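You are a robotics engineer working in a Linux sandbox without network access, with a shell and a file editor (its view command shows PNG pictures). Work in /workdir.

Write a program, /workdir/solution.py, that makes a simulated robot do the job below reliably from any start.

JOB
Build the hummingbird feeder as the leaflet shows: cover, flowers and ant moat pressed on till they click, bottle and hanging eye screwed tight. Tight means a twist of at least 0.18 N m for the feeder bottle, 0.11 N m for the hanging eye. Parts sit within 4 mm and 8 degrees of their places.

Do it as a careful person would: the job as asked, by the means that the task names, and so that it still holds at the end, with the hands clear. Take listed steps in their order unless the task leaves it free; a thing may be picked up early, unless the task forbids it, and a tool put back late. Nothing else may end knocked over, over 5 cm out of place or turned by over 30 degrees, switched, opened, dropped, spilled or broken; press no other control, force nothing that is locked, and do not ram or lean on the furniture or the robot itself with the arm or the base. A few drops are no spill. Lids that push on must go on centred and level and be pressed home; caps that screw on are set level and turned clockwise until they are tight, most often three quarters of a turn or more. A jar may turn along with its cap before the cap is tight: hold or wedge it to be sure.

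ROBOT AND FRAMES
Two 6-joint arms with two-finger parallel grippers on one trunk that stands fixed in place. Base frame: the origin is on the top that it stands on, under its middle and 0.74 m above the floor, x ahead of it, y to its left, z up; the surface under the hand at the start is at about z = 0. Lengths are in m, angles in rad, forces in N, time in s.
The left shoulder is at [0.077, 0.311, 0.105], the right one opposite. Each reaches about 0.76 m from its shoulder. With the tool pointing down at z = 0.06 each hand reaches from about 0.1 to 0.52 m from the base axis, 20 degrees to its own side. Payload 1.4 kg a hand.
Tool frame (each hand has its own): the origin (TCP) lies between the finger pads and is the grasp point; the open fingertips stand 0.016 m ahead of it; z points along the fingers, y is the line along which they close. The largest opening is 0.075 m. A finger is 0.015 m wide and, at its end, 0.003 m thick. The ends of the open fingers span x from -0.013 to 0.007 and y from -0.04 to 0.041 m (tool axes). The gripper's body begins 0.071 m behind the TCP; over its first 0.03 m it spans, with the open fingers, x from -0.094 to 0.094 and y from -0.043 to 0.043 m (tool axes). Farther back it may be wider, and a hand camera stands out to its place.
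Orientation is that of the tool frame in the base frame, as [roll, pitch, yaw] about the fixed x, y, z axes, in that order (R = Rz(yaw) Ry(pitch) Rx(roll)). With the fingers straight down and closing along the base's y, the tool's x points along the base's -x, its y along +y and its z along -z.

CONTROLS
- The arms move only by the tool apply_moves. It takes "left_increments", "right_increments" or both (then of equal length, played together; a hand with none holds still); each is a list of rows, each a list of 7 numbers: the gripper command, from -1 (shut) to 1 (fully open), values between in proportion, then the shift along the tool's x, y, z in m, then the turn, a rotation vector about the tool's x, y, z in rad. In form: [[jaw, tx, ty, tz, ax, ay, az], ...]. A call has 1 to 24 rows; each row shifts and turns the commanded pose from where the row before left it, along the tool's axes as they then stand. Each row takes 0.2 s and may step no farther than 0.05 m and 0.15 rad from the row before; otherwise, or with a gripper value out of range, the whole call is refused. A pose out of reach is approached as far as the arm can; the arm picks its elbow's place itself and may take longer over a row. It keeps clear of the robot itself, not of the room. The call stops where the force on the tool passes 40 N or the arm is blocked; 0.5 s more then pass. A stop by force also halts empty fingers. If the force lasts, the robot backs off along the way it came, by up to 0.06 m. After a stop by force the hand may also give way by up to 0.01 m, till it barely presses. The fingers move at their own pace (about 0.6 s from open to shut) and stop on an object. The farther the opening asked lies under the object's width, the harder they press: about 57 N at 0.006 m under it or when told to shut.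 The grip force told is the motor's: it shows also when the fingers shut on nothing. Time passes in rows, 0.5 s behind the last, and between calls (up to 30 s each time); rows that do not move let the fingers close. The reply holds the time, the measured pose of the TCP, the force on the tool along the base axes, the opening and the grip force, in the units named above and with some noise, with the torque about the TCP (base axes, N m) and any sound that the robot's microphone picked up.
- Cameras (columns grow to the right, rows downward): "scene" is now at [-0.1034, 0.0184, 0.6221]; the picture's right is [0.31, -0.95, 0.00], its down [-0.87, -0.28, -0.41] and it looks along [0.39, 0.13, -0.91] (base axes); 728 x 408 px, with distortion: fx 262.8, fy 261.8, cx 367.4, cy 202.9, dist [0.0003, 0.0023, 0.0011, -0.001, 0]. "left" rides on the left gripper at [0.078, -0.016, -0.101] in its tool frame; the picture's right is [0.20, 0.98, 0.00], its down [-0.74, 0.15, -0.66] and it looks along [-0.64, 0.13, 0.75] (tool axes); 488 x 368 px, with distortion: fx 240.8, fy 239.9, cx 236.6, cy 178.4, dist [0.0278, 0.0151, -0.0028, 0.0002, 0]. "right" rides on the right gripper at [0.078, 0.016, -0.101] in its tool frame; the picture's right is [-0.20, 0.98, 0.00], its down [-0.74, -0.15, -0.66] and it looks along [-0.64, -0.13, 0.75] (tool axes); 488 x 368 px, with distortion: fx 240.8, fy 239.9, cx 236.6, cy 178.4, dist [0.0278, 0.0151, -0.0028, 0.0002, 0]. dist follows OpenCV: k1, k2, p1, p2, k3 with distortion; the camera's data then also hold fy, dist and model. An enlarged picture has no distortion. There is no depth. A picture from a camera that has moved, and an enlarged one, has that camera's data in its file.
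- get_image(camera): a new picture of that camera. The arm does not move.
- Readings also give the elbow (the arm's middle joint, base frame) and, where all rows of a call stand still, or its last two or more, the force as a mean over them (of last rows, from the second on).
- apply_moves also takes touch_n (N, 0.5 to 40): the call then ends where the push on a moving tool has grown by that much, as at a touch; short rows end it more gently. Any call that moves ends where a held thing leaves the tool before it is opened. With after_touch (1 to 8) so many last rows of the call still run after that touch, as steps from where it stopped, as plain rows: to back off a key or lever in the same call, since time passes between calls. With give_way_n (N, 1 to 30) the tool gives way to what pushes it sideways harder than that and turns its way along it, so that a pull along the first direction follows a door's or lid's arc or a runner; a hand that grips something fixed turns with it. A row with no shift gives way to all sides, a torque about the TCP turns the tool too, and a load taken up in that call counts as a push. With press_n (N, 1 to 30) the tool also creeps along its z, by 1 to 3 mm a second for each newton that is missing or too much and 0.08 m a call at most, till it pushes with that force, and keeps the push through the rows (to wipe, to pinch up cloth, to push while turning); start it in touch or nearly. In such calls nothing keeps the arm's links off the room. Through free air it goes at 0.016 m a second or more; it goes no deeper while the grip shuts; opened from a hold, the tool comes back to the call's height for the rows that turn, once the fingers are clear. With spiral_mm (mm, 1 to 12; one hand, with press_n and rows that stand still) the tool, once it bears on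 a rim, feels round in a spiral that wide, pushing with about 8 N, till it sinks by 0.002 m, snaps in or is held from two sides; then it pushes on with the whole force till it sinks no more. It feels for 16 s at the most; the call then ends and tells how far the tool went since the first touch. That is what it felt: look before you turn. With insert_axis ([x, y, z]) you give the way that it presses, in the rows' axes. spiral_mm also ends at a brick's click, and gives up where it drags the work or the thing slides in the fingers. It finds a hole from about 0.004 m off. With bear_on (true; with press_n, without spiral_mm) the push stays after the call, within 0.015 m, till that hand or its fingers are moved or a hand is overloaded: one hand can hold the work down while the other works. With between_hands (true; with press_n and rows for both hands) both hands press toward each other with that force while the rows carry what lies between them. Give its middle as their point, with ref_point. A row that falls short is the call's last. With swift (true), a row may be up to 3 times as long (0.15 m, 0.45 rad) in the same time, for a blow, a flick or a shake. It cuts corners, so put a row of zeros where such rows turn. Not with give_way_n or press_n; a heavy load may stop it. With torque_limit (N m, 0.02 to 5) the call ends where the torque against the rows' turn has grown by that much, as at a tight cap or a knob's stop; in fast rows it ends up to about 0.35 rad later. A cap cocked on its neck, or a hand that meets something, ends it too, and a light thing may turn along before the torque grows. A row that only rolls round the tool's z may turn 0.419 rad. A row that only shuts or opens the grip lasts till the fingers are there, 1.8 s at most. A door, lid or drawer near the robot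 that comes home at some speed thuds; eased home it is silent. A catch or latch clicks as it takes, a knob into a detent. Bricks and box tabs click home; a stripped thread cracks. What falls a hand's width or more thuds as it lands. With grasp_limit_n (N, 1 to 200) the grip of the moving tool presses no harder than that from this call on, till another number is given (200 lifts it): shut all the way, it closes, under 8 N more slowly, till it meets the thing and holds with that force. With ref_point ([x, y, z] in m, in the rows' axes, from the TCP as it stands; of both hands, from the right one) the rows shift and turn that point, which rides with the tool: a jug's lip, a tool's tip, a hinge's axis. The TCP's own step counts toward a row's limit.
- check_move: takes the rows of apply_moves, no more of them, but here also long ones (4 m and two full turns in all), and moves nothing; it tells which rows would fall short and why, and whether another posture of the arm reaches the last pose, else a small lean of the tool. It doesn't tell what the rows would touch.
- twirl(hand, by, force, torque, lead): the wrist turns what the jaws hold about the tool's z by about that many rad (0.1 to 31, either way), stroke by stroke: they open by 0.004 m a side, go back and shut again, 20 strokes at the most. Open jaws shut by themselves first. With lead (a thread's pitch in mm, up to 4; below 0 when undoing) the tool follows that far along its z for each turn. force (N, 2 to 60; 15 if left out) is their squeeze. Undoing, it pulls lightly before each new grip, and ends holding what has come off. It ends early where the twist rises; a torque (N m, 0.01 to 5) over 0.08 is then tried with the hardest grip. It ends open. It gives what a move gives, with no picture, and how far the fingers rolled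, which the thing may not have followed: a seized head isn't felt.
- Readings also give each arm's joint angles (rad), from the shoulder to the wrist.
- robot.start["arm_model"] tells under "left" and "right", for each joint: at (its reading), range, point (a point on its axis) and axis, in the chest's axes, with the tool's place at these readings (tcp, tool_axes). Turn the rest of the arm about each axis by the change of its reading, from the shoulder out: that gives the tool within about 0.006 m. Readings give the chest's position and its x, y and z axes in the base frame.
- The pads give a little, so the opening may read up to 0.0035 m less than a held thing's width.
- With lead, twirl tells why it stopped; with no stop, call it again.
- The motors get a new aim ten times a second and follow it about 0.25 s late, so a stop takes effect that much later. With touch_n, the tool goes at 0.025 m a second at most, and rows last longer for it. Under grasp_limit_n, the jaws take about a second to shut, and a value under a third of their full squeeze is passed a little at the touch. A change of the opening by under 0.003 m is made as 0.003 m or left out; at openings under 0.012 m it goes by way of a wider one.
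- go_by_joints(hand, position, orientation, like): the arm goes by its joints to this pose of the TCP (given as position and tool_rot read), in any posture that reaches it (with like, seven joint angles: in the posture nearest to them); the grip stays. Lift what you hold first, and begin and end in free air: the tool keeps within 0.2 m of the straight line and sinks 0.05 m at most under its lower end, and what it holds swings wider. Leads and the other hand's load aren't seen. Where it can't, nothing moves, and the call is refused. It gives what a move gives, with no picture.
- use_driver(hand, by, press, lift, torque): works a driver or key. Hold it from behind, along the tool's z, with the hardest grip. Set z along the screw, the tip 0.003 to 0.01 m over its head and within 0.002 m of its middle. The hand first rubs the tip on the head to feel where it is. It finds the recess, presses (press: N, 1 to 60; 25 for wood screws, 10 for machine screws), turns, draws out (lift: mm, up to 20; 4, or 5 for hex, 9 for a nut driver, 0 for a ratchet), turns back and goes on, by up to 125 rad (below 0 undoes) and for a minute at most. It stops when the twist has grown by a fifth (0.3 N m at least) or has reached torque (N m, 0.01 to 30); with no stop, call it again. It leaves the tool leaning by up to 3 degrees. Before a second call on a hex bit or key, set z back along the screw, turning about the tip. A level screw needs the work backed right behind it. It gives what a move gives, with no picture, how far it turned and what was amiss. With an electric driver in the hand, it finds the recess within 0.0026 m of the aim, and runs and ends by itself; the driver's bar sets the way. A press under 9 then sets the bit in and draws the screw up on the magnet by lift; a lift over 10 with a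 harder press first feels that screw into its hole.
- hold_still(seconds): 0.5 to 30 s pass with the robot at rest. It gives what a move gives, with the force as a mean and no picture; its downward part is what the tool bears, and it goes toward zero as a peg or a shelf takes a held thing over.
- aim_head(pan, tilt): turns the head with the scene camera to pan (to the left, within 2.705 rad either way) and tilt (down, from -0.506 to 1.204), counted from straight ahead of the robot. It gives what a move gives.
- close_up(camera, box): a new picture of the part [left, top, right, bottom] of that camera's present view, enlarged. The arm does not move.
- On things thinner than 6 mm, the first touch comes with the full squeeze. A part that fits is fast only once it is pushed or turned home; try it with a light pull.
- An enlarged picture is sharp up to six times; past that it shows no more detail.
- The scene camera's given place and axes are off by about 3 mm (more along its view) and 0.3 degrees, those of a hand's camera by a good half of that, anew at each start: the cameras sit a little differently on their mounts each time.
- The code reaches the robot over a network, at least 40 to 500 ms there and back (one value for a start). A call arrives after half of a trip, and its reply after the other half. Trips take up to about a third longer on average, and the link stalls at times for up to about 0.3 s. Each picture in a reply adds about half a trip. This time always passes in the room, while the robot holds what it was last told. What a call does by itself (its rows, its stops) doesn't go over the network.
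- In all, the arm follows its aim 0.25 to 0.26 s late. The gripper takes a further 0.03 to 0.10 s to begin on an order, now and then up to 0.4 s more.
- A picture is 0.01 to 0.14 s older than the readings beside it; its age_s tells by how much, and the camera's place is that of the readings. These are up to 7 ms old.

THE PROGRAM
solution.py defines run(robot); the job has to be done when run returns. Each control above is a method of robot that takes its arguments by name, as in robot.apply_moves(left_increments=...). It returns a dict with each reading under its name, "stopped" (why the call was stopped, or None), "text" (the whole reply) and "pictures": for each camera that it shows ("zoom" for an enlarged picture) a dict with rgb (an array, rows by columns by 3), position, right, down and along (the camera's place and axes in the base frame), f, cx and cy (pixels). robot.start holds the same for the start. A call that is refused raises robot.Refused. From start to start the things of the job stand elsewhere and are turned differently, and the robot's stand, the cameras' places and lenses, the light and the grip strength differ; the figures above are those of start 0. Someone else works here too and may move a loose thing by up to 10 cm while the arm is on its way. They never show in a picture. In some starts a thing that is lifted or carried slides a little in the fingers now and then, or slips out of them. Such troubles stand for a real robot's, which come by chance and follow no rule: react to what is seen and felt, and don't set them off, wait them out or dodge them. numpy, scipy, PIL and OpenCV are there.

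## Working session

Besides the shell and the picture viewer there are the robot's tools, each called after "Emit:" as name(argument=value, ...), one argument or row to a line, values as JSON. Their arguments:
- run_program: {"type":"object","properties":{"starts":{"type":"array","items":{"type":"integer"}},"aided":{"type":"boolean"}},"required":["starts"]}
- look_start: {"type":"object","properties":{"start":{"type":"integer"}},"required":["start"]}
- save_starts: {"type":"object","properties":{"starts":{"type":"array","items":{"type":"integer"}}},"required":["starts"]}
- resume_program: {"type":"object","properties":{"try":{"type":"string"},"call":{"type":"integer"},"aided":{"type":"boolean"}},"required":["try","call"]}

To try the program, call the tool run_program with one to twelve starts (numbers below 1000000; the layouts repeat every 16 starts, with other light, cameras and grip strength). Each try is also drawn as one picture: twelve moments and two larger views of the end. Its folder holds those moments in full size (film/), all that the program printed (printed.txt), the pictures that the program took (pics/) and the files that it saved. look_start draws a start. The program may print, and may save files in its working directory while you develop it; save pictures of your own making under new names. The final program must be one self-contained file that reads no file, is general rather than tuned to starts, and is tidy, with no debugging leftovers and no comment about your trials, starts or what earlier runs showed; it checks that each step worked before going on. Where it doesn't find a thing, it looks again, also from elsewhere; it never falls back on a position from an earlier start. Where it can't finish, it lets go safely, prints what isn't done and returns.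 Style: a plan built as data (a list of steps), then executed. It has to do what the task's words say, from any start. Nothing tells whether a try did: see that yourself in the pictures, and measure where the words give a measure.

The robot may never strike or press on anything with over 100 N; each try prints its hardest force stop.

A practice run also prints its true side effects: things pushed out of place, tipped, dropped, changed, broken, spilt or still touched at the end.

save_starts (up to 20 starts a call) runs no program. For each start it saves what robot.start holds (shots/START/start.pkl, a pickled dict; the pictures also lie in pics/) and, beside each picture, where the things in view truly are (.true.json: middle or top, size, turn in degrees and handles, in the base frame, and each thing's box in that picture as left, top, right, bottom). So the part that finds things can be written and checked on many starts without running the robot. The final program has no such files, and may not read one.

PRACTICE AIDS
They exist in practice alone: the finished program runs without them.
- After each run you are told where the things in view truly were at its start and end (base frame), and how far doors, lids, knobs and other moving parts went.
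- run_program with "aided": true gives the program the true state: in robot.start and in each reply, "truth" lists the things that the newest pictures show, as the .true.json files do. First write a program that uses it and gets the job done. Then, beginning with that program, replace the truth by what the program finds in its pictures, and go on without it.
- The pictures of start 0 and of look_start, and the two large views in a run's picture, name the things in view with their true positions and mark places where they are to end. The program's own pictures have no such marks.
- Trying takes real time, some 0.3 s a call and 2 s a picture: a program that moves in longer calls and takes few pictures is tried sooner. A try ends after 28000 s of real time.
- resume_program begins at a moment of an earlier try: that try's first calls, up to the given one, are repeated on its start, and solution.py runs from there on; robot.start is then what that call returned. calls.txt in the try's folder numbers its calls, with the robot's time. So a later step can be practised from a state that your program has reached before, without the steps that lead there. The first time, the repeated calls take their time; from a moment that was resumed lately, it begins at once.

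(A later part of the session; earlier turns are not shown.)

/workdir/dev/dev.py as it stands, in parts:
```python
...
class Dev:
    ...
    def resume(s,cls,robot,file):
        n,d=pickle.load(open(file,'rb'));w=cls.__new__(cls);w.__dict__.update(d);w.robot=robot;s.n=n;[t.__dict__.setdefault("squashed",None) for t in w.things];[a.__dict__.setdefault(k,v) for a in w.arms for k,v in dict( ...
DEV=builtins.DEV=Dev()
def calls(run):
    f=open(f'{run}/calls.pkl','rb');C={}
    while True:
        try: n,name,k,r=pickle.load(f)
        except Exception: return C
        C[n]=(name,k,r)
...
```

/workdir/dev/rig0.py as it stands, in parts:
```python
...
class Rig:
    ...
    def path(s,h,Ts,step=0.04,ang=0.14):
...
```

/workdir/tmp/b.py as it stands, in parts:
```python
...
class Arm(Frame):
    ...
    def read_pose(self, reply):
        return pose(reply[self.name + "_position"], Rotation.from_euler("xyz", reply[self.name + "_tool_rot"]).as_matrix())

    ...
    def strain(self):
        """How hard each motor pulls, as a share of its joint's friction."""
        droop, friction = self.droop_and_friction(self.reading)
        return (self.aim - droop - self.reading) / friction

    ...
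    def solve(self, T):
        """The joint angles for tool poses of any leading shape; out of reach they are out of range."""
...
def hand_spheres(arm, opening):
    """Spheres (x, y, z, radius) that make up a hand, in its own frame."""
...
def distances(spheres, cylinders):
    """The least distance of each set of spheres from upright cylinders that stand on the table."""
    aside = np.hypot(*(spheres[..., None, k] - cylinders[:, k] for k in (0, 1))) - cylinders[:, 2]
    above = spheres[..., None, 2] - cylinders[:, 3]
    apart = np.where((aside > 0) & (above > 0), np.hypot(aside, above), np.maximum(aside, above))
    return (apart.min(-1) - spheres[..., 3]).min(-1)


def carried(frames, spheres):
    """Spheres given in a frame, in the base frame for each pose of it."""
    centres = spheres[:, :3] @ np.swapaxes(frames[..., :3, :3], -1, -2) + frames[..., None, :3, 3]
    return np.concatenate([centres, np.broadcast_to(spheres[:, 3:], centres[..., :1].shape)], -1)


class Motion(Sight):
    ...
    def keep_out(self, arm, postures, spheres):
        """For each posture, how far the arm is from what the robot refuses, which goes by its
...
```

```bash
cd /workdir; for s in 39 45 42 36 41; do echo == $s; grep -E '!!|FAILURE|CARRY|DROP' runs/033_start$s/log.txt | grep -v -E 'None (heard|mean)' | sed 's/approached as far as the arm can//' | cut -c1-200 | head -16; done
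```

```text
== 39
  97  214.2 CARRY valve 1.03 left 0.00 False
  99  224.6 !! apply_moves None left hand out of reach, : row 14 (row 14: the arm would meet the robot's body; short by 0.004 m and 0.017 rad)
  99  224.6 FAILURE the left arm was stopped on its way
 106  233.3 CARRY valve 2.13 right -0.20 False
 120  265.7 DROP ('valve', 'carry', 0.8)
 124  278.8 FAILURE the right arm was stopped on its way
 136  290.3 CARRY valve 1.85 left -0.20 False
 169  361.0 CARRY cover 1.61 left 0.10 False
 186  400.5 DROP ('cover', 'carry', 0.5)
 189  406.9 FAILURE the left arm was stopped on its way
 199  421.1 CARRY cover 1.40 left 0.10 False
 241  484.9 CARRY ring 1.51 left 0.10 False
== 45
  95  160.6 CARRY cover 1.73 left 0.20 False
 107  190.0 !! apply_moves None right hand out of reach, : row 18 (row 18: the arm would meet the other arm; short by 0.009 m and 0.035 rad)
 107  190.0 FAILURE the right arm was stopped on its way
 141  224.0 CARRY bottle 1.21 left 0.20 False
 275  430.0 CARRY moat 2.89 right 0.60 False
 286  453.3 DROP ('moat', 'carry', 0.5)
 289  459.9 FAILURE the right arm was stopped on its way
 345  575.8 CARRY moat 9.08 right 2.50 True
 368  621.7 CARRY moat 8.49 right 2.50 True
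 380  663.5 !! apply_moves stopped in row 4 (right hand): the force on the tool passed its limit at 45 N (the readings are from after the stop); the commanded pose is now the measured one stops so far
 380  663.5 FAILURE the right arm was stopped on its way
 384  665.0 !! apply_moves None stops so far: 1, the hardest at 45 N
 385  666.0 !! apply_moves None stops so far: 1, the hardest at 45 N
 386  667.0 !! apply_moves None stops so far: 1, the hardest at 45 N
 389  667.0 FAILURE there is no room to set the moat down
 393  674.7 !! apply_moves None stops so far: 1, the hardest at 45 N
== 42
  94  162.2 CARRY cover 1.64 left 0.20 False
 130  220.1 CARRY ring 1.66 left 0.10 False
 152  250.5 CARRY bottle 1.43 left 0.30 False
 159  265.6 DROP ('bottle', 'carry', 0.45)
 162  271.9 FAILURE the left arm was stopped on its way
 173  281.6 CARRY bottle 1.80 left -0.50 False
 178  285.0 FAILURE the bottle is not where it was
 287  437.3 CARRY bottle 1010.32 left -1.10 False
 290  477.2 !! apply_moves stopped in row 11 (left hand): the force on the tool passed its limit at 54 N (the readings are from after the stop); the commanded pose is now the measured one stops so far
 290  477.2 FAILURE the left arm was stopped on its way
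 294  478.6 !! apply_moves None stops so far: 1, the hardest at 54 N
 295  479.6 !! apply_moves None stops so far: 1, the hardest at 54 N
 295  479.6 CARRY bottle 1011.88 right -1.10 False
 296  490.1 !! apply_moves None stops so far: 1, the hardest at 54 N
 297  492.1 !! apply_moves None stops so far: 1, the hardest at 54 N
 298  497.6 !! apply_moves None stops so far: 1, the hardest at 54 N
== 36
  95  172.8 CARRY cover 1.74 left 0.20 False
 137  239.7 CARRY flower 1.80 left 0.00 False
 148  256.5 DROP ('flower', 'carry', 0.45)
 151  261.6 FAILURE the left arm was stopped on its way
 162  271.6 CARRY flower 5.18 left 1.10 True
 174  291.8 FAILURE the flower does not lie as it did
 180  298.6 CARRY flower 6.54 left 0.80 False
 220  356.7 FAILURE the fingers did not close on the flower
 227  364.5 CARRY flower 7.69 left 1.50 True
 232  373.2 FAILURE the flower does not lie as it did
 238  385.3 CARRY flower 5.67 left 0.30 False
 251  407.8 !! apply_moves stopped in row 9 (left hand): the force on the tool passed its limit at 44 N (the readings are from after the stop); the commanded pose is now the measured one stops so far:
 251  407.8 FAILURE the left arm was stopped on its way
 255  409.7 !! apply_moves None stops so far: 1, the hardest at 44 N
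 256  411.9 !! apply_moves None stops so far: 1, the hardest at 44 N
 257  414.2 !! apply_moves None stops so far: 1, the hardest at 44 N
== 41
  94  177.6 CARRY cover 1.90 left 0.30 False
 140  253.4 CARRY flower 1.63 left 0.00 False
 147  267.1 DROP ('flower', 'carry', 0.75)
 150  273.3 FAILURE the left arm was stopped on its way
 162  288.0 CARRY flower 3.54 left 0.60 False
 212  355.8 !! apply_moves None left hand out of reach, : row 4 (row 4: the arm would meet the robot's body; short by 0.004 m and 0.017 rad)
 213  356.7 !! apply_moves None left hand out of reach, : row 1 (row 1: the arm would meet the robot's body; short by 0.008 m and 0.035 rad)
 214  357.7 !! apply_moves None left hand out of reach, : row 1 (row 1: the arm would meet the robot's body; short by 0.008 m and 0.035 rad)
 215  358.6 !! apply_moves None left hand out of reach, : row 1 (row 1: the arm would meet the robot's body; short by 0.007 m and 0.017 rad)
 216  359.6 !! apply_moves None left hand out of reach, : row 1 (row 1: the arm would meet the robot's body; short by 0.007 m and 0.017 rad)
 217  360.6 !! apply_moves None left hand out of reach, : row 1 (row 1: the arm would meet the robot's body; short by 0.008 m and 0.017 rad)
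 217  360.6 FAILURE the flower did not click
 223  365.3 !! apply_moves None left hand out of reach, : row 1 (row 1: the arm can't take that pose from this posture; short by 0.0 m and 0.07 rad)
 224  366.8 !! apply_moves None left hand out of reach, : row 3 (row 3: the arm would meet the robot's body; short by 0.005 m and 0.0 rad)
 224  366.8 FAILURE the left arm was stopped on its way
 229  370.9 !! apply_moves None left hand out of reach, : row 5 (row 5: the arm would meet the robot's body; short by 0.004 m and 0.0 rad)
```

```bash
cd /workdir && cat > dev/lg.sh <<'E'
#!/bin/bash
# lg.sh run from to [extra filter]
awk -v a=$2 -v b=$3 '$1>=a && $1<=b' /workdir/runs/$1/log.txt | grep -v -E "follow|trim|route|CHECKPOINT|stops so far: [0-9]+, the hardest at [0-9]+ N$|${4:- at (left|right) \[}" | sed -E 's/^ *([0-9]+) +[0-9.]+ /\1 /; s/ strain.*//' | cut -c1-${W:-150}
E
chmod +x dev/lg.sh; dev/lg.sh 033_start41 147 217 'align|at (left|right)|look left cover'; python3 - <<'E'
import sys;sys.path.insert(0,'/workdir/dev')
from drops import *
for r,n,cp in (('033_start41',212,'fail217'),('033_start39',99,'fail99'),('033_start45',107,'fail107')):
    w=DEV.resume(Assembly,None,f'runs/{r}/cp_{cp}.pkl');C=calls('runs/'+r)
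    for a in w.arms:
        T=a.read_pose(C[n][2]);q=a.solve(T);S=carried(T,hand_spheres(a,a.opening))
        print(r,a.name,(T[:3,3]/MM).round(),q.round(2),'off',(a.reading-a.posture).round(2),(w.keep_out(a,(q-a.reading+a.posture)[None],hand_spheres(a,a.opening))/MM).round(),'low',((S[:,2]-S[:,3]).min()/MM).round(),[int(distances(S[list(g)],np.array([[0,0,0,2.0]]))/MM) for g in (range(0,18),range(18,42),range(42,51),range(51,54),range(54,57))])
E
```

```text
147 .look left flower sup 0.95 201 sur 1 d [-0.3 0.1 0.4] [-0.1 0.1 0.2] at [0.3 0.1 28.1] 0.32
147 DROP ('flower', 'carry', 0.75)
149 from [262.8 179.5 62.6]
150 FAILURE the left arm was stopped on its way
158 .look left flower sup 0.14 198 sur 0 d [3.1 -2.1 1.5] [1.3 -10.6 -5.2] at [-29.7 29.7 4.4] 0.27
159 .look left flower sup 0.15 216 sur 0 d [7.5 2.4 -7.3] [1.2 -5.4 -7.7] at [-29.7 29.7 4.4] 0.27
160 .look left flower sup 0.21 264 sur 0 d [19.2 2.9 -14.1] [19.7 -18.5 -36.8] at [-29.7 29.7 4.4] 0.27
161 recognise left flower True [260.7 176.9 41.6] [8.3 8.2 8.4 8.1 8.3 8.3 8.0 8.3 8.3]
161 .look left flower sup 0.84 143 sur 0 d [0.0 0.0 0.0] [0.0 0.0 0.0] at [272.4 195.2 42.4] 59.67
162 CARRY flower 3.54 left 0.60 False
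165 .look left flower sup 0.91 294 sur 3 d [-0.5 1.4 0.5] [0.1 -0.4 0.5] at [272.5 195.6 42.4] 59.92
167 .look left flower sup 0.93 290 sur 1 d [0.1 -0.1 -0.2] [0.1 -0.1 0.1] at [272.5 195.6 42.4] 59.94
169 .look left flower sup 0.90 299 sur 2 d [-0.0 0.5 0.1] [0.0 -0.0 -0.1] at [272.5 195.8 42.5] 59.85
178 .look left flower sup 0.91 302 sur 12 d [-0.1 -1.4 -0.1] [-0.1 -0.1 0.4] at [272.5 195.4 42.3] 59.87
187 .look left flower sup 0.90 301 sur 5 d [0.1 -0.8 -0.1] [0.1 -0.3 -0.0] at [272.5 195.3 42.2] 59.88
188 gripped flower 26.90 28
190 .look left flower sup 0.89 275 sur 9 d [-1.5 -0.6 -0.5] [1.4 -1.9 0.0] at [10.7 -0.2 26.7] 60.60
193 .look left flower sup 0.84 270 sur 1 d [-0.0 -0.0 -0.2] [0.0 -0.2 -0.1] at [10.8 -0.2 26.7] 0.48
194   offset [0.9 -1.2 18.9] [0.3 -0.1 0.4]
196 .look left flower sup 0.85 269 sur 0 d [0.0 0.0 -0.0] [-0.0 -0.0 0.0] at [10.8 -0.2 26.6] 0.40
197   offset [-0.2 0.8 10.3] [0.2 -0.1 -0.3]
204 .look left flower sup 0.83 270 sur 0 d [0.0 0.0 0.0] [-0.0 -0.0 0.0] at [10.8 -0.2 26.7] 0.97
205   offset [-0.4 -1.2 10.7] [-1.0 0.4 -0.1]
207 .look left flower sup 0.95 222 sur 0 d [-0.0 0.0 0.0] [-0.1 -0.1 -0.0] at [10.8 -0.2 26.7] 1.07
208   offset [0.1 0.4 2.9] [0.9 -0.3 0.0]
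210 .look left flower sup 0.93 223 sur 1 d [-0.0 0.0 0.0] [-0.1 -0.1 -0.0] at [10.8 -0.2 26.7] 0.25
211   offset [-0.3 -0.6 1.2] [0.0 -0.0 -0.2]
212 !! apply_moves None left hand out of reach, approached as far as the arm can: row 4 (row 4: the arm would meet the robot's body; short by 0.004 m 
212   pushed 6 [0.7 0.6 7.4] 1
213 !! apply_moves None left hand out of reach, approached as far as the arm can: row 1 (row 1: the arm would meet the robot's body; short by 0.008 m 
213   pushed 14 [1.1 1.1 7.1] 1
214 !! apply_moves None left hand out of reach, approached as far as the arm can: row 1 (row 1: the arm would meet the robot's body; short by 0.008 m 
214   pushed 21 [0.6 -0.1 7.6] 1
215 !! apply_moves None left hand out of reach, approached as far as the arm can: row 1 (row 1: the arm would meet the robot's body; short by 0.007 m 
215   pushed 27 [0.6 0.5 7.6] 1
216 !! apply_moves None left hand out of reach, approached as far as the arm can: row 1 (row 1: the arm would meet the robot's body; short by 0.007 m 
216   pushed 32 [1.2 0.6 7.6] 1
217 !! apply_moves None left hand out of reach, approached as far as the arm can: row 1 (row 1: the arm would meet the robot's body; short by 0.008 m 
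217   pushed 36 [0.8 0.6 7.2] 1
217 FAILURE the flower did not click
033_start41 left [250. 176.  65.] [-0.54 -0.63  2.34  0.77  0.09  0.12] off [-0.03 -0.06  0.02 -0.   -0.03 -0.06] [31.] low 50.0 [287, 259, 247, 251, 260]
033_start41 right [ 291. -299.  169.] [-0.   -0.32  1.68  1.4  -0.01 -0.01] off [ 0.    0.01  0.    0.01 -0.    0.  ] [160.] low 153.0 [384, 357, 344, 353, 308]
033_start39 left [71. 40. 50.] [-1.42  0.01  1.87  1.18 -0.04 -0.95] off [-0.09 -0.01 -0.02 -0.07 -0.04 -0.13] [1.] low 33.0 [57, 44, 39, 64, 46]
033_start39 right [ 292. -300.  173.] [-0.02 -0.33  1.67  1.4  -0.02  0.02] off [-0.02  0.02 -0.01 -0.   -0.02  0.01] [159.] low 155.0 [386, 360, 347, 355, 307]
033_start45 left [ 229. -145.   54.] [-1.22  0.85  0.64  1.45  0.04  0.26] off [ 0.    0.01 -0.03  0.01 -0.01  0.02] [102.] low 37.0 [248, 227, 218, 228, 183]
033_start45 right [ 296. -310.  174.] [-0.05 -0.33  1.68  1.38 -0.02 -0.02] off [ 0.    0.02 -0.01 -0.01 -0.   -0.02] [159.] low 157.0 [396, 368, 354, 360, 316]
```

```bash
cd /workdir && W=130 dev/lg.sh 033_start42 162 292 'align|look scene (perch|valve|moat|ring|eye|dish)|at (left|right)' | head -50; W=130 dev/lg.sh 033_start42 288 290 XXX; ls runs/033_start42/fits/*fail*scene*
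```

```text
162 FAILURE the left arm was stopped on its way
170 .look left bottle sup 0.25 183 sur 0 d [-0.8 -1.2 0.5] [-3.1 5.2 -3.9] at [432.9 292.4 3.5] 13.72
171 .look left bottle sup 0.45 68 sur 0 d [1.6 -4.5 -9.5] [-3.5 -4.0 -1.0] at [432.9 292.4 3.5] 13.72
172 .look left bottle sup 0.56 101 sur 13 d [-19.5 4.0 8.1] [-13.4 -1.9 -22.8] at [448.7 280.3 8.1] 36.76
173 CARRY bottle 1.80 left -0.50 False
175 .look left bottle sup 0.27 279 sur 0 d [-3.0 -3.8 3.7] [0.3 -1.0 -0.8] at [448.7 280.3 8.1] 36.76
176 .look left bottle sup 0.36 317 sur 0 d [3.2 -0.8 -6.4] [-3.6 -2.1 -4.9] at [448.7 280.3 8.1] 36.76
177 .look left bottle sup 0.37 316 sur 0 d [2.8 -2.9 -7.3] [-0.7 0.1 -16.3] at [448.7 280.3 8.1] 36.76
178 recognise left bottle True [417.2 289.1 51.9] []
178 FAILURE the bottle is not where it was
190 .look scene flower sup 0.83 113 sur 0 d [-0.1 -0.0 0.6] [0.0 -0.0 0.0] at [340.3 412.2 6.0] 0.09
191 .look scene flower sup 0.79 110 sur 0 d [-0.0 -0.0 0.2] [0.0 -0.1 -0.0] at [331.1 302.1 6.0] 0.06
192 .look scene flower sup 0.88 113 sur 0 d [-0.1 0.0 0.5] [0.0 -0.0 -0.1] at [345.0 467.2 6.0] 0.08
193 .look scene flower sup 0.85 110 sur 250 d [0.3 -0.3 0.1] [0.1 -7.4 -12.3] at [335.8 356.9 6.1] 0.11
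213 recognise scene bottle False [7.5 -5.0 58.6] []
214 recognise scene bottle False [60.0 65.0 58.6] []
215 recognise scene bottle False [485.0 62.5 58.6] []
216 recognise scene bottle False [225.0 -242.5 58.6] []
217 recognise scene bottle False [70.0 305.0 58.6] []
218 recognise scene bottle False [140.0 602.5 58.6] []
219 recognise scene bottle False [497.5 -37.5 58.6] []
220 recognise scene eye False [325.0 297.5 24.5] []
221 recognise scene eye False [330.0 352.5 24.5] []
222 recognise scene eye False [337.5 460.0 24.5] []
223 recognise scene eye False [332.5 405.0 24.5] []
224 recognise scene eye False [767.5 322.5 24.5] []
225 recognise scene eye False [687.5 347.5 24.5] []
226 recognise scene eye False [725.0 367.5 24.5] []
239 recognise scene bottle True [72.5 65.0 25.0] [7.7]
239 .look scene bottle sup 0.77 157 sur 0 d [0.0 0.0 0.0] [0.0 0.0 0.0] at [120.1 81.1 -111.3] 14.92
240 recognise scene eye True [325.0 297.5 25.0] []
241 recognise scene eye True [327.5 360.0 25.0] []
242 recognise scene eye True [342.5 415.0 25.0] []
243 recognise scene eye True [345.0 472.5 25.0] []
244 recognise scene eye True [767.5 322.5 25.0] []
245 recognise scene eye True [687.5 347.5 25.0] []
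246 recognise scene eye True [725.0 367.5 25.0] []
263 recognise scene eye False [325.0 297.5 24.5] []
264 recognise scene eye False [330.0 352.5 24.5] []
265 recognise scene eye False [335.0 407.5 24.5] []
266 recognise scene eye False [337.5 460.0 24.5] []
267 recognise scene eye False [687.5 342.5 24.5] []
268 recognise scene eye False [767.5 317.5 24.5] []
269 recognise scene eye False [525.0 7.5 24.5] []
282 recognise scene eye True [325.0 297.5 25.0] []
283 recognise scene eye True [340.0 360.0 25.0] []
284 recognise scene eye True [342.5 472.5 25.0] []
285 recognise scene eye True [345.0 412.5 25.0] []
286 recognise scene eye True [687.5 342.5 25.0] []
287 recognise scene eye True [767.5 317.5 25.0] [6.7]
288 ..  at right [293.0 -298.2 174.7] F [-1.2 -0.9 -1.8] M [1.0 0.0 -2.0] w 75.00
289 ..  at left [295.3 462.1 61.9] F [0.1 0.5 2.3] M [-14.0 -2.0 11.0] w 70.90
290 !! apply_moves stopped in row 11 (left hand): the force on the tool passed its limit at 54 N (the readings are from after the 
290 ..  at left [378.8 336.9 100.7] F [-0.7 2.7 -0.9] M [2.0 2.0 -3.0] w 70.90
290 FAILURE the left arm was stopped on its way
runs/033_start42/fits/0163_fail_scene.jpg
runs/033_start42/fits/0179_fail_scene.jpg
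runs/033_start42/fits/0291_fail_scene.jpg
runs/033_start42/fits/0300_fail_scene.jpg
runs/033_start42/fits/0312_fail_scene.jpg
runs/033_start42/fits/0321_fail_scene.jpg
runs/033_start42/fits/0327_fail_scene.jpg
```

```bash
cd /workdir && wc -l src/*.py && cat src/a_geometry.py src/b_parts.py
```

```text
   266 src/a_geometry.py
   184 src/b_parts.py
   192 src/c_vision.py
   153 src/d_belief.py
   227 src/e_arm.py
   186 src/f_sight.py
   208 src/g_motion.py
    98 src/h_setup.py
   275 src/i_hands.py
   120 src/j_fit.py
   105 src/k_screw.py
   258 src/l_plan.py
  2272 total
import itertools
from contextlib import suppress
from dataclasses import dataclass, field
from functools import lru_cache

import cv2
import numpy as np
from scipy.optimize import least_squares
from scipy.spatial import ConvexHull
from scipy.spatial.transform import Rotation

MM = 0.001
DEG = np.pi / 180
UP = np.array([0.0, 0.0, 1.0])


# --------------------------------------------------------------------------------------
# Rigid motions
# --------------------------------------------------------------------------------------

def rot(vector):
    return cv2.Rodrigues(np.asarray(vector, float))[0]


def rotvec(matrix):
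    return Rotation.from_matrix(matrix[:3, :3]).as_rotvec()


def pose(place=(0, 0, 0), turn=None):
    T = np.eye(4)
    T[:3, 3] = place
    if turn is not None:
        T[:3, :3] = turn[:3, :3] if np.ndim(turn) == 2 else rot(turn)
    return T


def spin(angle):
    return pose(turn=[0, 0, angle])


def inv(T):
    return pose(-T[:3, :3].T @ T[:3, 3], T[:3, :3].T)


def apply(T, points):
    return np.asarray(points, float) @ T[:3, :3].T + T[:3, 3]


def nudge(T, step):
    """T shifted by step[:3] and turned about its own origin by step[3:], in its parent's axes."""
    return pose(T[:3, 3] + step[:3], rot(step[3:]) @ T[:3, :3])


def gap(A, B):
    """The step for which nudge(A, step) is B."""
    return np.r_[B[:3, 3] - A[:3, 3], rotvec(B[:3, :3] @ A[:3, :3].T)]


def raised(T, height):
    return pose(UP * height) @ T


def skew(v):
    return np.array([[0, -v[2], v[1]], [v[2], 0, -v[0]], [-v[1], v[0], 0.0]])


def norm(v):
    return np.linalg.norm(v, axis=-1)


def unit(v):
    v = np.asarray(v, float)
    return v / np.maximum(norm(v), 1e-12)[..., None]


def wrap(angle, period=2 * np.pi):
    return (angle + period / 2) % period - period / 2


def heading(T):
    return np.arctan2(T[1, 0] - T[0, 1], T[0, 0] + T[1, 1])


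def lean(T):
    return np.arccos(np.clip(T[2, 2], -1, 1))


def around(count, phase=0.0):
    a = phase + 2 * np.pi * np.arange(count) / count
    return np.c_[np.cos(a), np.sin(a), np.zeros(count)]


def grid(reach, step):
    ticks = np.arange(-round(reach / step), round(reach / step) + 1) * step
    return np.array(list(itertools.product(ticks, ticks, [0.0])))


def line_to(A, B, step):
    """Poses along the straight way from A to B, at most a step (m) apart."""
    whole = gap(A, B)
    count = int(max(norm(whole[:3]), 0.2 * norm(whole[3:])) / step) + 1
    return np.array([nudge(A, whole * (k + 1) / count) for k in range(count)])


# --------------------------------------------------------------------------------------
# Shapes: the edges that a thing shows, and the solids that hide edges behind them
# --------------------------------------------------------------------------------------

class Shape:
    """Built in millimetres, used in metres. An edge sample is a point, its tangent, the normals
    of the two faces that meet there, the radius of its rounding, whether it is a crease and
    whether it has the shape's colour."""

    def __init__(self, colour=None, spacing=1.0):
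        self.colour = colour
        self.spacing = spacing
        self.edges = np.zeros((0, 15))
        self.lathes = []
        self.triangles = np.zeros((0, 3, 3))

    def _add(self, frame, points, tangent, first, second, rounding, crease):
        R = frame[:3, :3]
        columns = [apply(frame, points) * MM]
        columns += [np.broadcast_to(v, points.shape) @ R.T for v in (tangent, first, second)]
        columns += [np.full((len(points), 1), float(v)) for v in (rounding * MM, crease, bool(self.colour))]
        self.edges = np.vstack([self.edges, np.hstack(columns)])
        low, high = self.edges[:, :3].min(0), self.edges[:, :3].max(0)
        self.centre = (low + high) / 2
        self.plain = self.edges[:, 14].all()
        self.radius = (norm(self.edges[:, :3] - self.centre) + self.edges[:, 12]).max()

    def line(self, a, b, first, second, rounding=0.0, crease=True, frame=np.eye(4)):
        a, b = np.asarray(a, float), np.asarray(b, float)
        count = int(norm(b - a) / self.spacing + 0.713)
        if count:
            along = (np.arange(count)[:, None] + 0.5) / count
            self._add(frame, a + along * (b - a), unit(b - a), first, second, rounding, crease)
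        return self

    def circle(self, radius, z, first=(0, 1), second=(0, 1), crease=True, frame=np.eye(4)):
        out = around(int(2 * np.pi * radius / self.spacing) + 6)
        self._add(frame, out * radius + UP * z, np.cross(UP, out), out * first[0] + UP * first[1],
                  out * second[0] + UP * second[1], 0, crease)
        return self

    def lathe(self, profile, opaque=True, frame=np.eye(4)):
        """A solid of revolution; the (radius, z) profile runs anticlockwise."""
        corners = np.array(profile, float)
        ends = np.roll(corners, -1, 0)
        normals = unit((ends - corners)[:, ::-1] * [1, -1])
        out, before, after = around(120), around(120, -np.pi / 120), around(120, np.pi / 120)
        for i, (a, b, n) in enumerate(zip(corners, ends, normals)):
            if a[0] > 0:
                self.circle(*a, normals[i - 1], n, normals[i - 1] @ n < 0.85, frame)
            count = int(abs(b[1] - a[1]) / self.spacing + 0.213)
            for k in range(count if a[0] + b[0] > 0 else 0):
                r, z = a + (b - a) * (k + 0.5) / count
                self._add(frame, out * r + UP * z, UP * n[0] - out * n[1],
                          before * n[0] + UP * n[1], after * n[0] + UP * n[1], 0, False)
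        if opaque:
            self.lathes.append((np.linalg.inv(pose(frame[:3, 3] * MM, frame)), corners * MM, ends * MM))
        return self

    def loft(self, rings, rounding=0.0, frame=np.eye(4), opaque=True, creased=True):
        """A solid through anticlockwise rings of corners, lowest first, grown by its rounding."""
        rings = np.array(rings, float)
        creased = creased and not rounding
        for k, (low, high) in enumerate(zip(rings, rings[1:])):
            normals = unit(np.cross(np.roll(low, -1, 0) - low, high - low))
            for i, n in enumerate(normals):
                j = (i + 1) % len(low)
                if k == 0:
                    self.line(low[i], low[j], n, -UP, rounding, creased, frame)
                if k == len(rings) - 2:
                    self.line(high[i], high[j], n, UP, rounding, creased, frame)
                crease = creased and normals[i - 1] @ n < 0.5
                self.line(low[i], high[i], normals[i - 1], n, rounding, crease, frame)
            if opaque:
                self.hull(np.vstack([low, high]), frame)
        return self

    def prism(self, outline, bottom, top, rounding=0.0, frame=np.eye(4), opaque=True):
        return self.loft([[(x, y, z) for x, y in outline] for z in (bottom, top)], rounding, frame, opaque)

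    def rod(self, a, b, radius, across):
        """A round bar; across is any direction square to it."""
        sides = around(4)[:, :2] @ [across, unit(np.cross(np.subtract(b, a), across))]
        for i in range(4):
            self.line(a, b, sides[i - 1], sides[i], radius, False)
        corners = around(8)[:, :2] @ sides[:2] * radius * 0.97
        return self.hull(np.vstack([corners + a, corners + b])) if radius > 1 else self

    def box(self, x, y, z, rounding=0.0, frame=np.eye(4)):
        (x0, x1), (y0, y1), (z0, z1) = [(min(v) + rounding, max(v) - rounding) for v in (x, y, z)]
        self.prism([(x0, y0), (x1, y0), (x1, y1), (x0, y1)], z0, z1, rounding, frame, opaque=False)
        return self.block(*[(min(v) + 0.3 * rounding, max(v) - 0.3 * rounding) for v in (x, y, z)], frame)

    def block(self, x, y, z, frame=np.eye(4)):
        return self.hull(list(itertools.product(x, y, z)), frame)

    def hull(self, points, frame=np.eye(4)):
        """A convex solid that hides things but has no edges of its own."""
        points = apply(frame, points) * MM
        self.triangles = np.vstack([self.triangles, points[ConvexHull(points).simplices]])
        return self

    def outline(self, eye, rows=None):
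        """The edges that face an eye: their rows, points, tangents, outward directions and
        whether they lie on the silhouette. A face seen at a grazing angle mirrors its
        surroundings, so its edges are left out."""
        e = self.edges
        sight = unit(eye - e[:, :3])
        facing1, facing2 = (e[:, 6:9] * sight).sum(1), (e[:, 9:12] * sight).sum(1)
        limb = (facing1 > 0) != (facing2 > 0)
        if rows is None:
            mirrors = (np.maximum(facing1, facing2) < 0.22) & ((e[:, 6:9] * e[:, 9:12]).sum(1) < 0.5)
            rows = np.flatnonzero((limb | (e[:, 13] > 0) & (facing1 > 0)) & ~(mirrors & (e[:, 12] < 2 * MM)))
        e, limb = e[rows], limb[rows]
        out = unit(e[:, 6:9] + e[:, 9:12])
        side = unit(np.cross(e[:, 3:6], sight[rows]))
        side *= np.sign((side * out).sum(1))[:, None]
        out = np.where(limb[:, None], side, out)
        return rows, e[:, :3] + out * e[:, 12:13], e[:, 3:6], out, limb

    def hides(self, eye, points):
        """Whether the solids lie between the eye and each point."""
        hidden = np.zeros(len(points), bool)
        ray = points - eye
        reach = np.clip(ray @ (self.centre - eye) / (ray * ray).sum(1), 0, 1)
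        near = np.flatnonzero(norm(eye + ray * reach[:, None] - self.centre) < self.radius + 2 * MM)
        if not len(near):
            return hidden
        with np.errstate(divide="ignore", invalid="ignore"):
            for frame, a, b in self.lathes:
                hidden[near] |= self._meets_lathe(apply(frame, eye), ray[near] @ frame[:3, :3].T, a, b)
            if len(self.triangles):
                hidden[near] |= self._meets_triangles(eye, ray[near])
        return hidden

    @staticmethod
    def _meets_lathe(eye, ray, starts, ends):
        dd, de, ee = (ray[:, :2] ** 2).sum(1), ray[:, :2] @ eye[:2], eye[:2] @ eye[:2]
        met = np.zeros(len(ray), bool)
        for (r0, z0), (r1, z1) in zip(starts, ends):
            if abs(z1 - z0) < 1e-5:
                t = (z0 - eye[2]) / ray[:, 2]
                rr = ee + 2 * t * de + t * t * dd
                met |= (t > 0) & (t < 1) & ((rr - r0 * r0) * (rr - r1 * r1) < 0)
            elif r0 + r1 > 0:
                slope = (r1 - r0) / (z1 - z0)
                u, v = r0 + slope * (eye[2] - z0), slope * ray[:, 2]
                a, b = dd - v * v, de - u * v
                root = np.sqrt(b * b - a * (ee - u * u))
                for t in ((-b - root) / a, (-b + root) / a):
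                    z = eye[2] + t * ray[:, 2]
                    met |= (t > 0) & (t < 1) & ((z - z0) * (z - z1) < 0)
        return met

    def _meets_triangles(self, eye, ray):
        a = self.triangles[:, 0]
        e1, e2, s = self.triangles[:, 1] - a, self.triangles[:, 2] - a, eye - a
        n = np.cross(e1, e2)
        det = -ray @ n.T
        u, v, t = ray @ np.cross(e2, s).T / det, ray @ np.cross(s, e1).T / det, (s * n).sum(1) / det
        return ((u >= 0) & (v >= 0) & (u + v <= 1) & (t > 0) & (t < 1)).any(1)

from a_geometry import *  # BUILD


# --------------------------------------------------------------------------------------
# The feeder's parts and the gripper (millimetres; a part's origin is the middle of its lower mating end)
# --------------------------------------------------------------------------------------

FINGERTIP = 16 * MM
WIDEST = 75 * MM
DOWN = pose(turn=np.diag([-1.0, 1.0, -1.0]))
FINGER_SECTIONS = [(-60, -66, 7.6, 3.5, 28), (-41.3, -53, 7.3, 2.2, 19.2),  # z, x from, to, y from, to
                   (-12.1, -29, 6.6, 0.4, 7.4), (16, -5.95, 5.95, 0, 2.6)]


@lru_cache(maxsize=16)
def gripper_shape(opening):
    shape = Shape()
    for side in (1, -1):
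        rings = []
        for z, x0, x1, inner, outer in FINGER_SECTIONS:
            y0, y1 = sorted(side * (opening / MM / 2 + y) for y in (inner, outer))
            rings.append([(x0, y0, z), (x1, y0, z), (x1, y1, z), (x0, y1, z)])
        shape.loft(rings, creased=False)
    shape.box((-95, 10), (-60, 60), (-110, -63))
    shape.edges = shape.edges[shape.edges[:, 2] > -38 * MM]
    return shape


def dish_shape():
    shape = Shape("red", 1.2).lathe([(0, 0.9), (58, 0.9), (58, 28), (55.8, 28), (55, 27.2), (55, 4),
                                     (8.95, 4), (8.95, 16), (6.95, 18), (0, 18)])
    half = np.array([(55, -12.4), (69.8, -12.4), (69.8, -3.4), (66.2, -3.4), (66.2, -7.4), (59.2, -7.4)])
    for frame in (spin(k * np.pi / 2) for k in range(4)):
        shape.box((55, 78), (-12.35, 12.35), (0, 11.75), frame=frame)
        shape.prism(np.vstack([half, half[::-1] * [1, -1]]), 11.75, 24.85, frame=frame, opaque=False)
        for side in (np.array([1, 1]), np.array([-1, -1])):
            shape.block((55, 69.8), side * (7.4, 12.4), (0, 24.85), frame)
            shape.block((66.2, 69.8), side * (3.4, 12.4), (0, 24.85), frame)
            shape.block((57, 79), side * (12, 28), (-1, 8), frame)
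    return shape


def valve_shape():
    return Shape(None, 0.8).lathe([(9.35, 0), (27, 0), (27, 3.9), (14, 3.9), (14, 18), (10.1, 18), (9.35, 17.2)])


def perch_shape():
    shape = Shape("green", 0.7).box((29.1, 35.9), (-22, 22), (0, 9.8), 1.7)
    return shape.box((0, 31.5), (-2.7, 2.7), (0, 9.7), 0.1).box((-2.9, 2.9), (-6.95, 6.95), (0, 9.8), 0.6)


def cover_shape():
    shape = Shape("red").lathe([(8.7, 6), (51, 6), (51, 0), (54.5, 0), (54.5, 6), (66.5, 6), (66.5, 10), (21, 10),
                                (21, 28.05), (16.25, 28.05), (15.2, 26.7), (15.2, 10.7), (8.7, 10.7)])
    for port in around(4, np.pi / 4) * 42:
        shape.circle(5.1, 10, frame=pose(port))
    return shape


def flower_shape():
    petals = around(48)[:, :2] * (13.6 + 1.76 * around(8)[np.arange(48) % 8, :1])
    shape = Shape("yellow", 0.7).lathe([(0, 0), (4.5, 0), (4.95, 0.5), (4.95, 7.35), (8, 7.35), (8, 16.45), (0, 16.45)])
    shape.prism(petals, 16.45, 18.5, opaque=False)
    for k in range(0, 24, 8):
        shape.hull([(*petals[k + i], z) for i in (-4, -2, 0, 2, 4, 20, 22, 24, 26, 28) for z in (16.45, 18.5)])
    return shape


def ring_shape(squash=np.eye(4)):
    return Shape("black", 0.6).lathe([(9, 0), (14.5, 0), (14.5, 4), (9, 4)], frame=squash)


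def bottle_shape():
    shape = Shape().lathe([(0, 0), (14.7, 0), (14.2, 21.7), (27.65, 36.7), (27.95, 42), (27.95, 87.5), (25.8, 92.4),
                           (13.25, 98.4), (5.75, 98.4), (5.75, 108.5), (4.75, 109.2), (0, 109.2)])
    shape.edges[norm(shape.edges[:, :2]) > 17 * MM, 13] = 0
    shape.colour = "red"
    for z, side in itertools.product((49, 65, 81), (1, -1)):
        shape.circle(28.1, z + 0.75 * side, (1, 0.02 * side), (-1, 0.02 * side), crease=False)
    return shape


def moat_shape():
    return Shape("green", 0.8).lathe([(6.3, 0), (12.95, 0), (12.95, 12), (22.9, 12), (22.9, 15), (25, 15), (25, 32),
                                      (22.2, 32), (22.2, 15), (9, 15), (9, 33), (5, 33), (4.25, 32.2), (4.25, 20),
                                      (0, 20), (0, 12), (6.3, 12)])


def eye_shape():
    shape = Shape("gold", 0.7).lathe([(0, 0), (3.1, 0), (4, 0.9), (4, 10), (8, 10), (8, 14.05), (0, 14.05)])
    loop = around(12)[:, [0, 2, 1]] * 13.07 + UP * 27.95
    for a, b in zip(loop, np.roll(loop, -1, 0)):
        shape.rod(a, b, 2.8, np.array([0.0, 1.0, 0.0]))
    return shape


NO_WAY = 1e3  # the cost of what cannot be done
BOARD_TOP = 14 * MM
BOARD = Shape(spacing=20).box((-60, 60), (-60, 60), (0, BOARD_TOP / MM - 0.3))


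@dataclass
class Grip:
    """A way to hold a part: the middle of the contact, the width there, how far the fingertips
    reach past it, the lowest that they may go, the hand's headings in the part's frame, and
    how ill it suits the fitting of the part."""
    middle: tuple
    width: float
    depth: float
    lowest: float
    headings: tuple = (0.0,)
    handicap: float = 0.0

    def hand(self, turn, slant):
        """The hand's pose in the part's frame; a slant points the fingers away from the camera."""
        depth = self.depth if abs(slant) < 2 else 2
        dip = self.middle[2] - depth * np.cos(slant) - 6 * abs(np.sin(slant))
        middle = (np.array(self.middle) + UP * max(0.0, self.lowest - dip)) * MM
        return pose(middle) @ spin(turn) @ DOWN @ pose(turn=[0, -slant, 0]) @ pose(UP * (depth * MM - FINGERTIP))


@dataclass
class Kind:
    """folds: its rotational symmetry (0 for round). rest: its height where it is laid out.
    bulk: upright cylinders (x, y, radius, top) that enclose it. entry: how far it sinks from
    first meeting its seat. pitch: that of its thread. soft: it goes oval in a grip. leans: the
    angles (degrees) at which it may come to rest after a fall."""
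    name: str
    count: int
    shape: Shape
    folds: int
    rest: float
    bulk: list
    grips: list = field(default_factory=list)
    entry: float = 0.0
    pitch: float = 0.0
    soft: bool = False
    leans: tuple = ()

    @property
    def keyed(self):
        """Whether it matters how it is turned in its seat."""
        return bool(self.folds and not self.pitch)

    def turns(self, at_seat=False):
        """The turns about its axis that make no difference."""
        count = self.folds if self.keyed or self.folds and not at_seat else 24
        return np.arange(count) * 2 * np.pi / count

    def stances(self, step, fallen):
        """The ways in which it may be turned where it rests, a step (rad) apart."""
        period = 2 * np.pi / self.folds if self.folds else step
        stances = []
        for angle in (0, *self.leans) if fallen else (0,):
            tipped = pose(turn=[angle * DEG, 0, 0])
            rolls = np.arange(4) * period / 4 if angle % 180 and self.keyed else [0.0]
            headings = np.arange(0, (2 * np.pi if angle % 180 else period) - 1e-6, step)
            stances += [spin(turn) @ tipped @ spin(roll) for turn in headings for roll in rolls]
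        return stances


KINDS = {kind.name: kind for kind in [
    Kind("dish", 1, dish_shape(), 4, 6, [(0, 0, 58, 28)] + [(x, y, 16, 25) for x, y, _ in around(4) * 58]),
    Kind("cover", 1, cover_shape(), 4, 0, [(0, 0, 66.5, 10), (0, 0, 21, 28)],
         [Grip((0, 0, 21), 41, 8, 12.5, tuple(np.arange(6) * np.pi / 12))], entry=6, leans=(15,)),
    Kind("moat", 1, moat_shape(), 0, 0, [(0, 0, 25, 33)],
         [Grip((0, 0, 24), 50, 9, 12)], entry=11.5, leans=(25, 51, 90, 155, 180)),
    Kind("valve", 1, valve_shape(), 0, 0, [(0, 0, 27, 4), (0, 0, 14, 18)],
         [Grip((0, 0, 13), 28, 7, 6)], entry=14, leans=(25,)),
    Kind("bottle", 1, bottle_shape(), 0, 4, [(0, 0, 28.5, 98), (0, 0, 6, 109)],
         [Grip((0, 0, 68), 55.5, 12, 45)], entry=15, pitch=3, leans=(90,)),
    Kind("perch", 4, perch_shape(), 1, 0, [(0, 0, 8, 10), (17, 0, 8, 10), (32, -12, 10, 10), (32, 12, 10, 10)],
         [Grip((32.5, 13, 5), 6.8, 4, 1, (np.pi / 2,)), Grip((32.5, -13, 5), 6.8, 4, 1, (-np.pi / 2,)),
          Grip((18, 0, 5), 5.4, 4, 1, (np.pi,), NO_WAY), Grip((14, 0, 5), 5.4, 4, 1, (0.0,), NO_WAY)],
         entry=13, leans=(25,)),
    Kind("flower", 4, flower_shape(), 6, 6, [(0, 0, 15, 19)],
         [Grip((0, 0, 17.5), 28, 6, 10.5), Grip((0, 0, 17.5), 29.5, 6, 10.5, (np.pi / 6,), 4),
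          Grip((0, 0, 9.5), 16, 2, 0, (0.0, np.pi / 6), NO_WAY)], entry=7.4, leans=(58, 180)),
    Kind("ring", 1, ring_shape(), 0, 21, [(0, 0, 14.5, 4)],
         [Grip((0, 0, 3), 29, 2, 1)], entry=17.5, soft=True, leans=(25, 50)),
    Kind("eye", 1, eye_shape(), 2, 4, [(0, 0, 16.5, 45)],
         [Grip((0, 0, 32), 5.7, 10, 15), Grip((0, 0, 28), 31.5, 5.5, 15, (np.pi / 2,), NO_WAY),
          Grip((0, 0, 28), 31.5, 2, 15, (np.pi / 2,), 5)], entry=10, pitch=1.25, leans=(95,)),
]}
```

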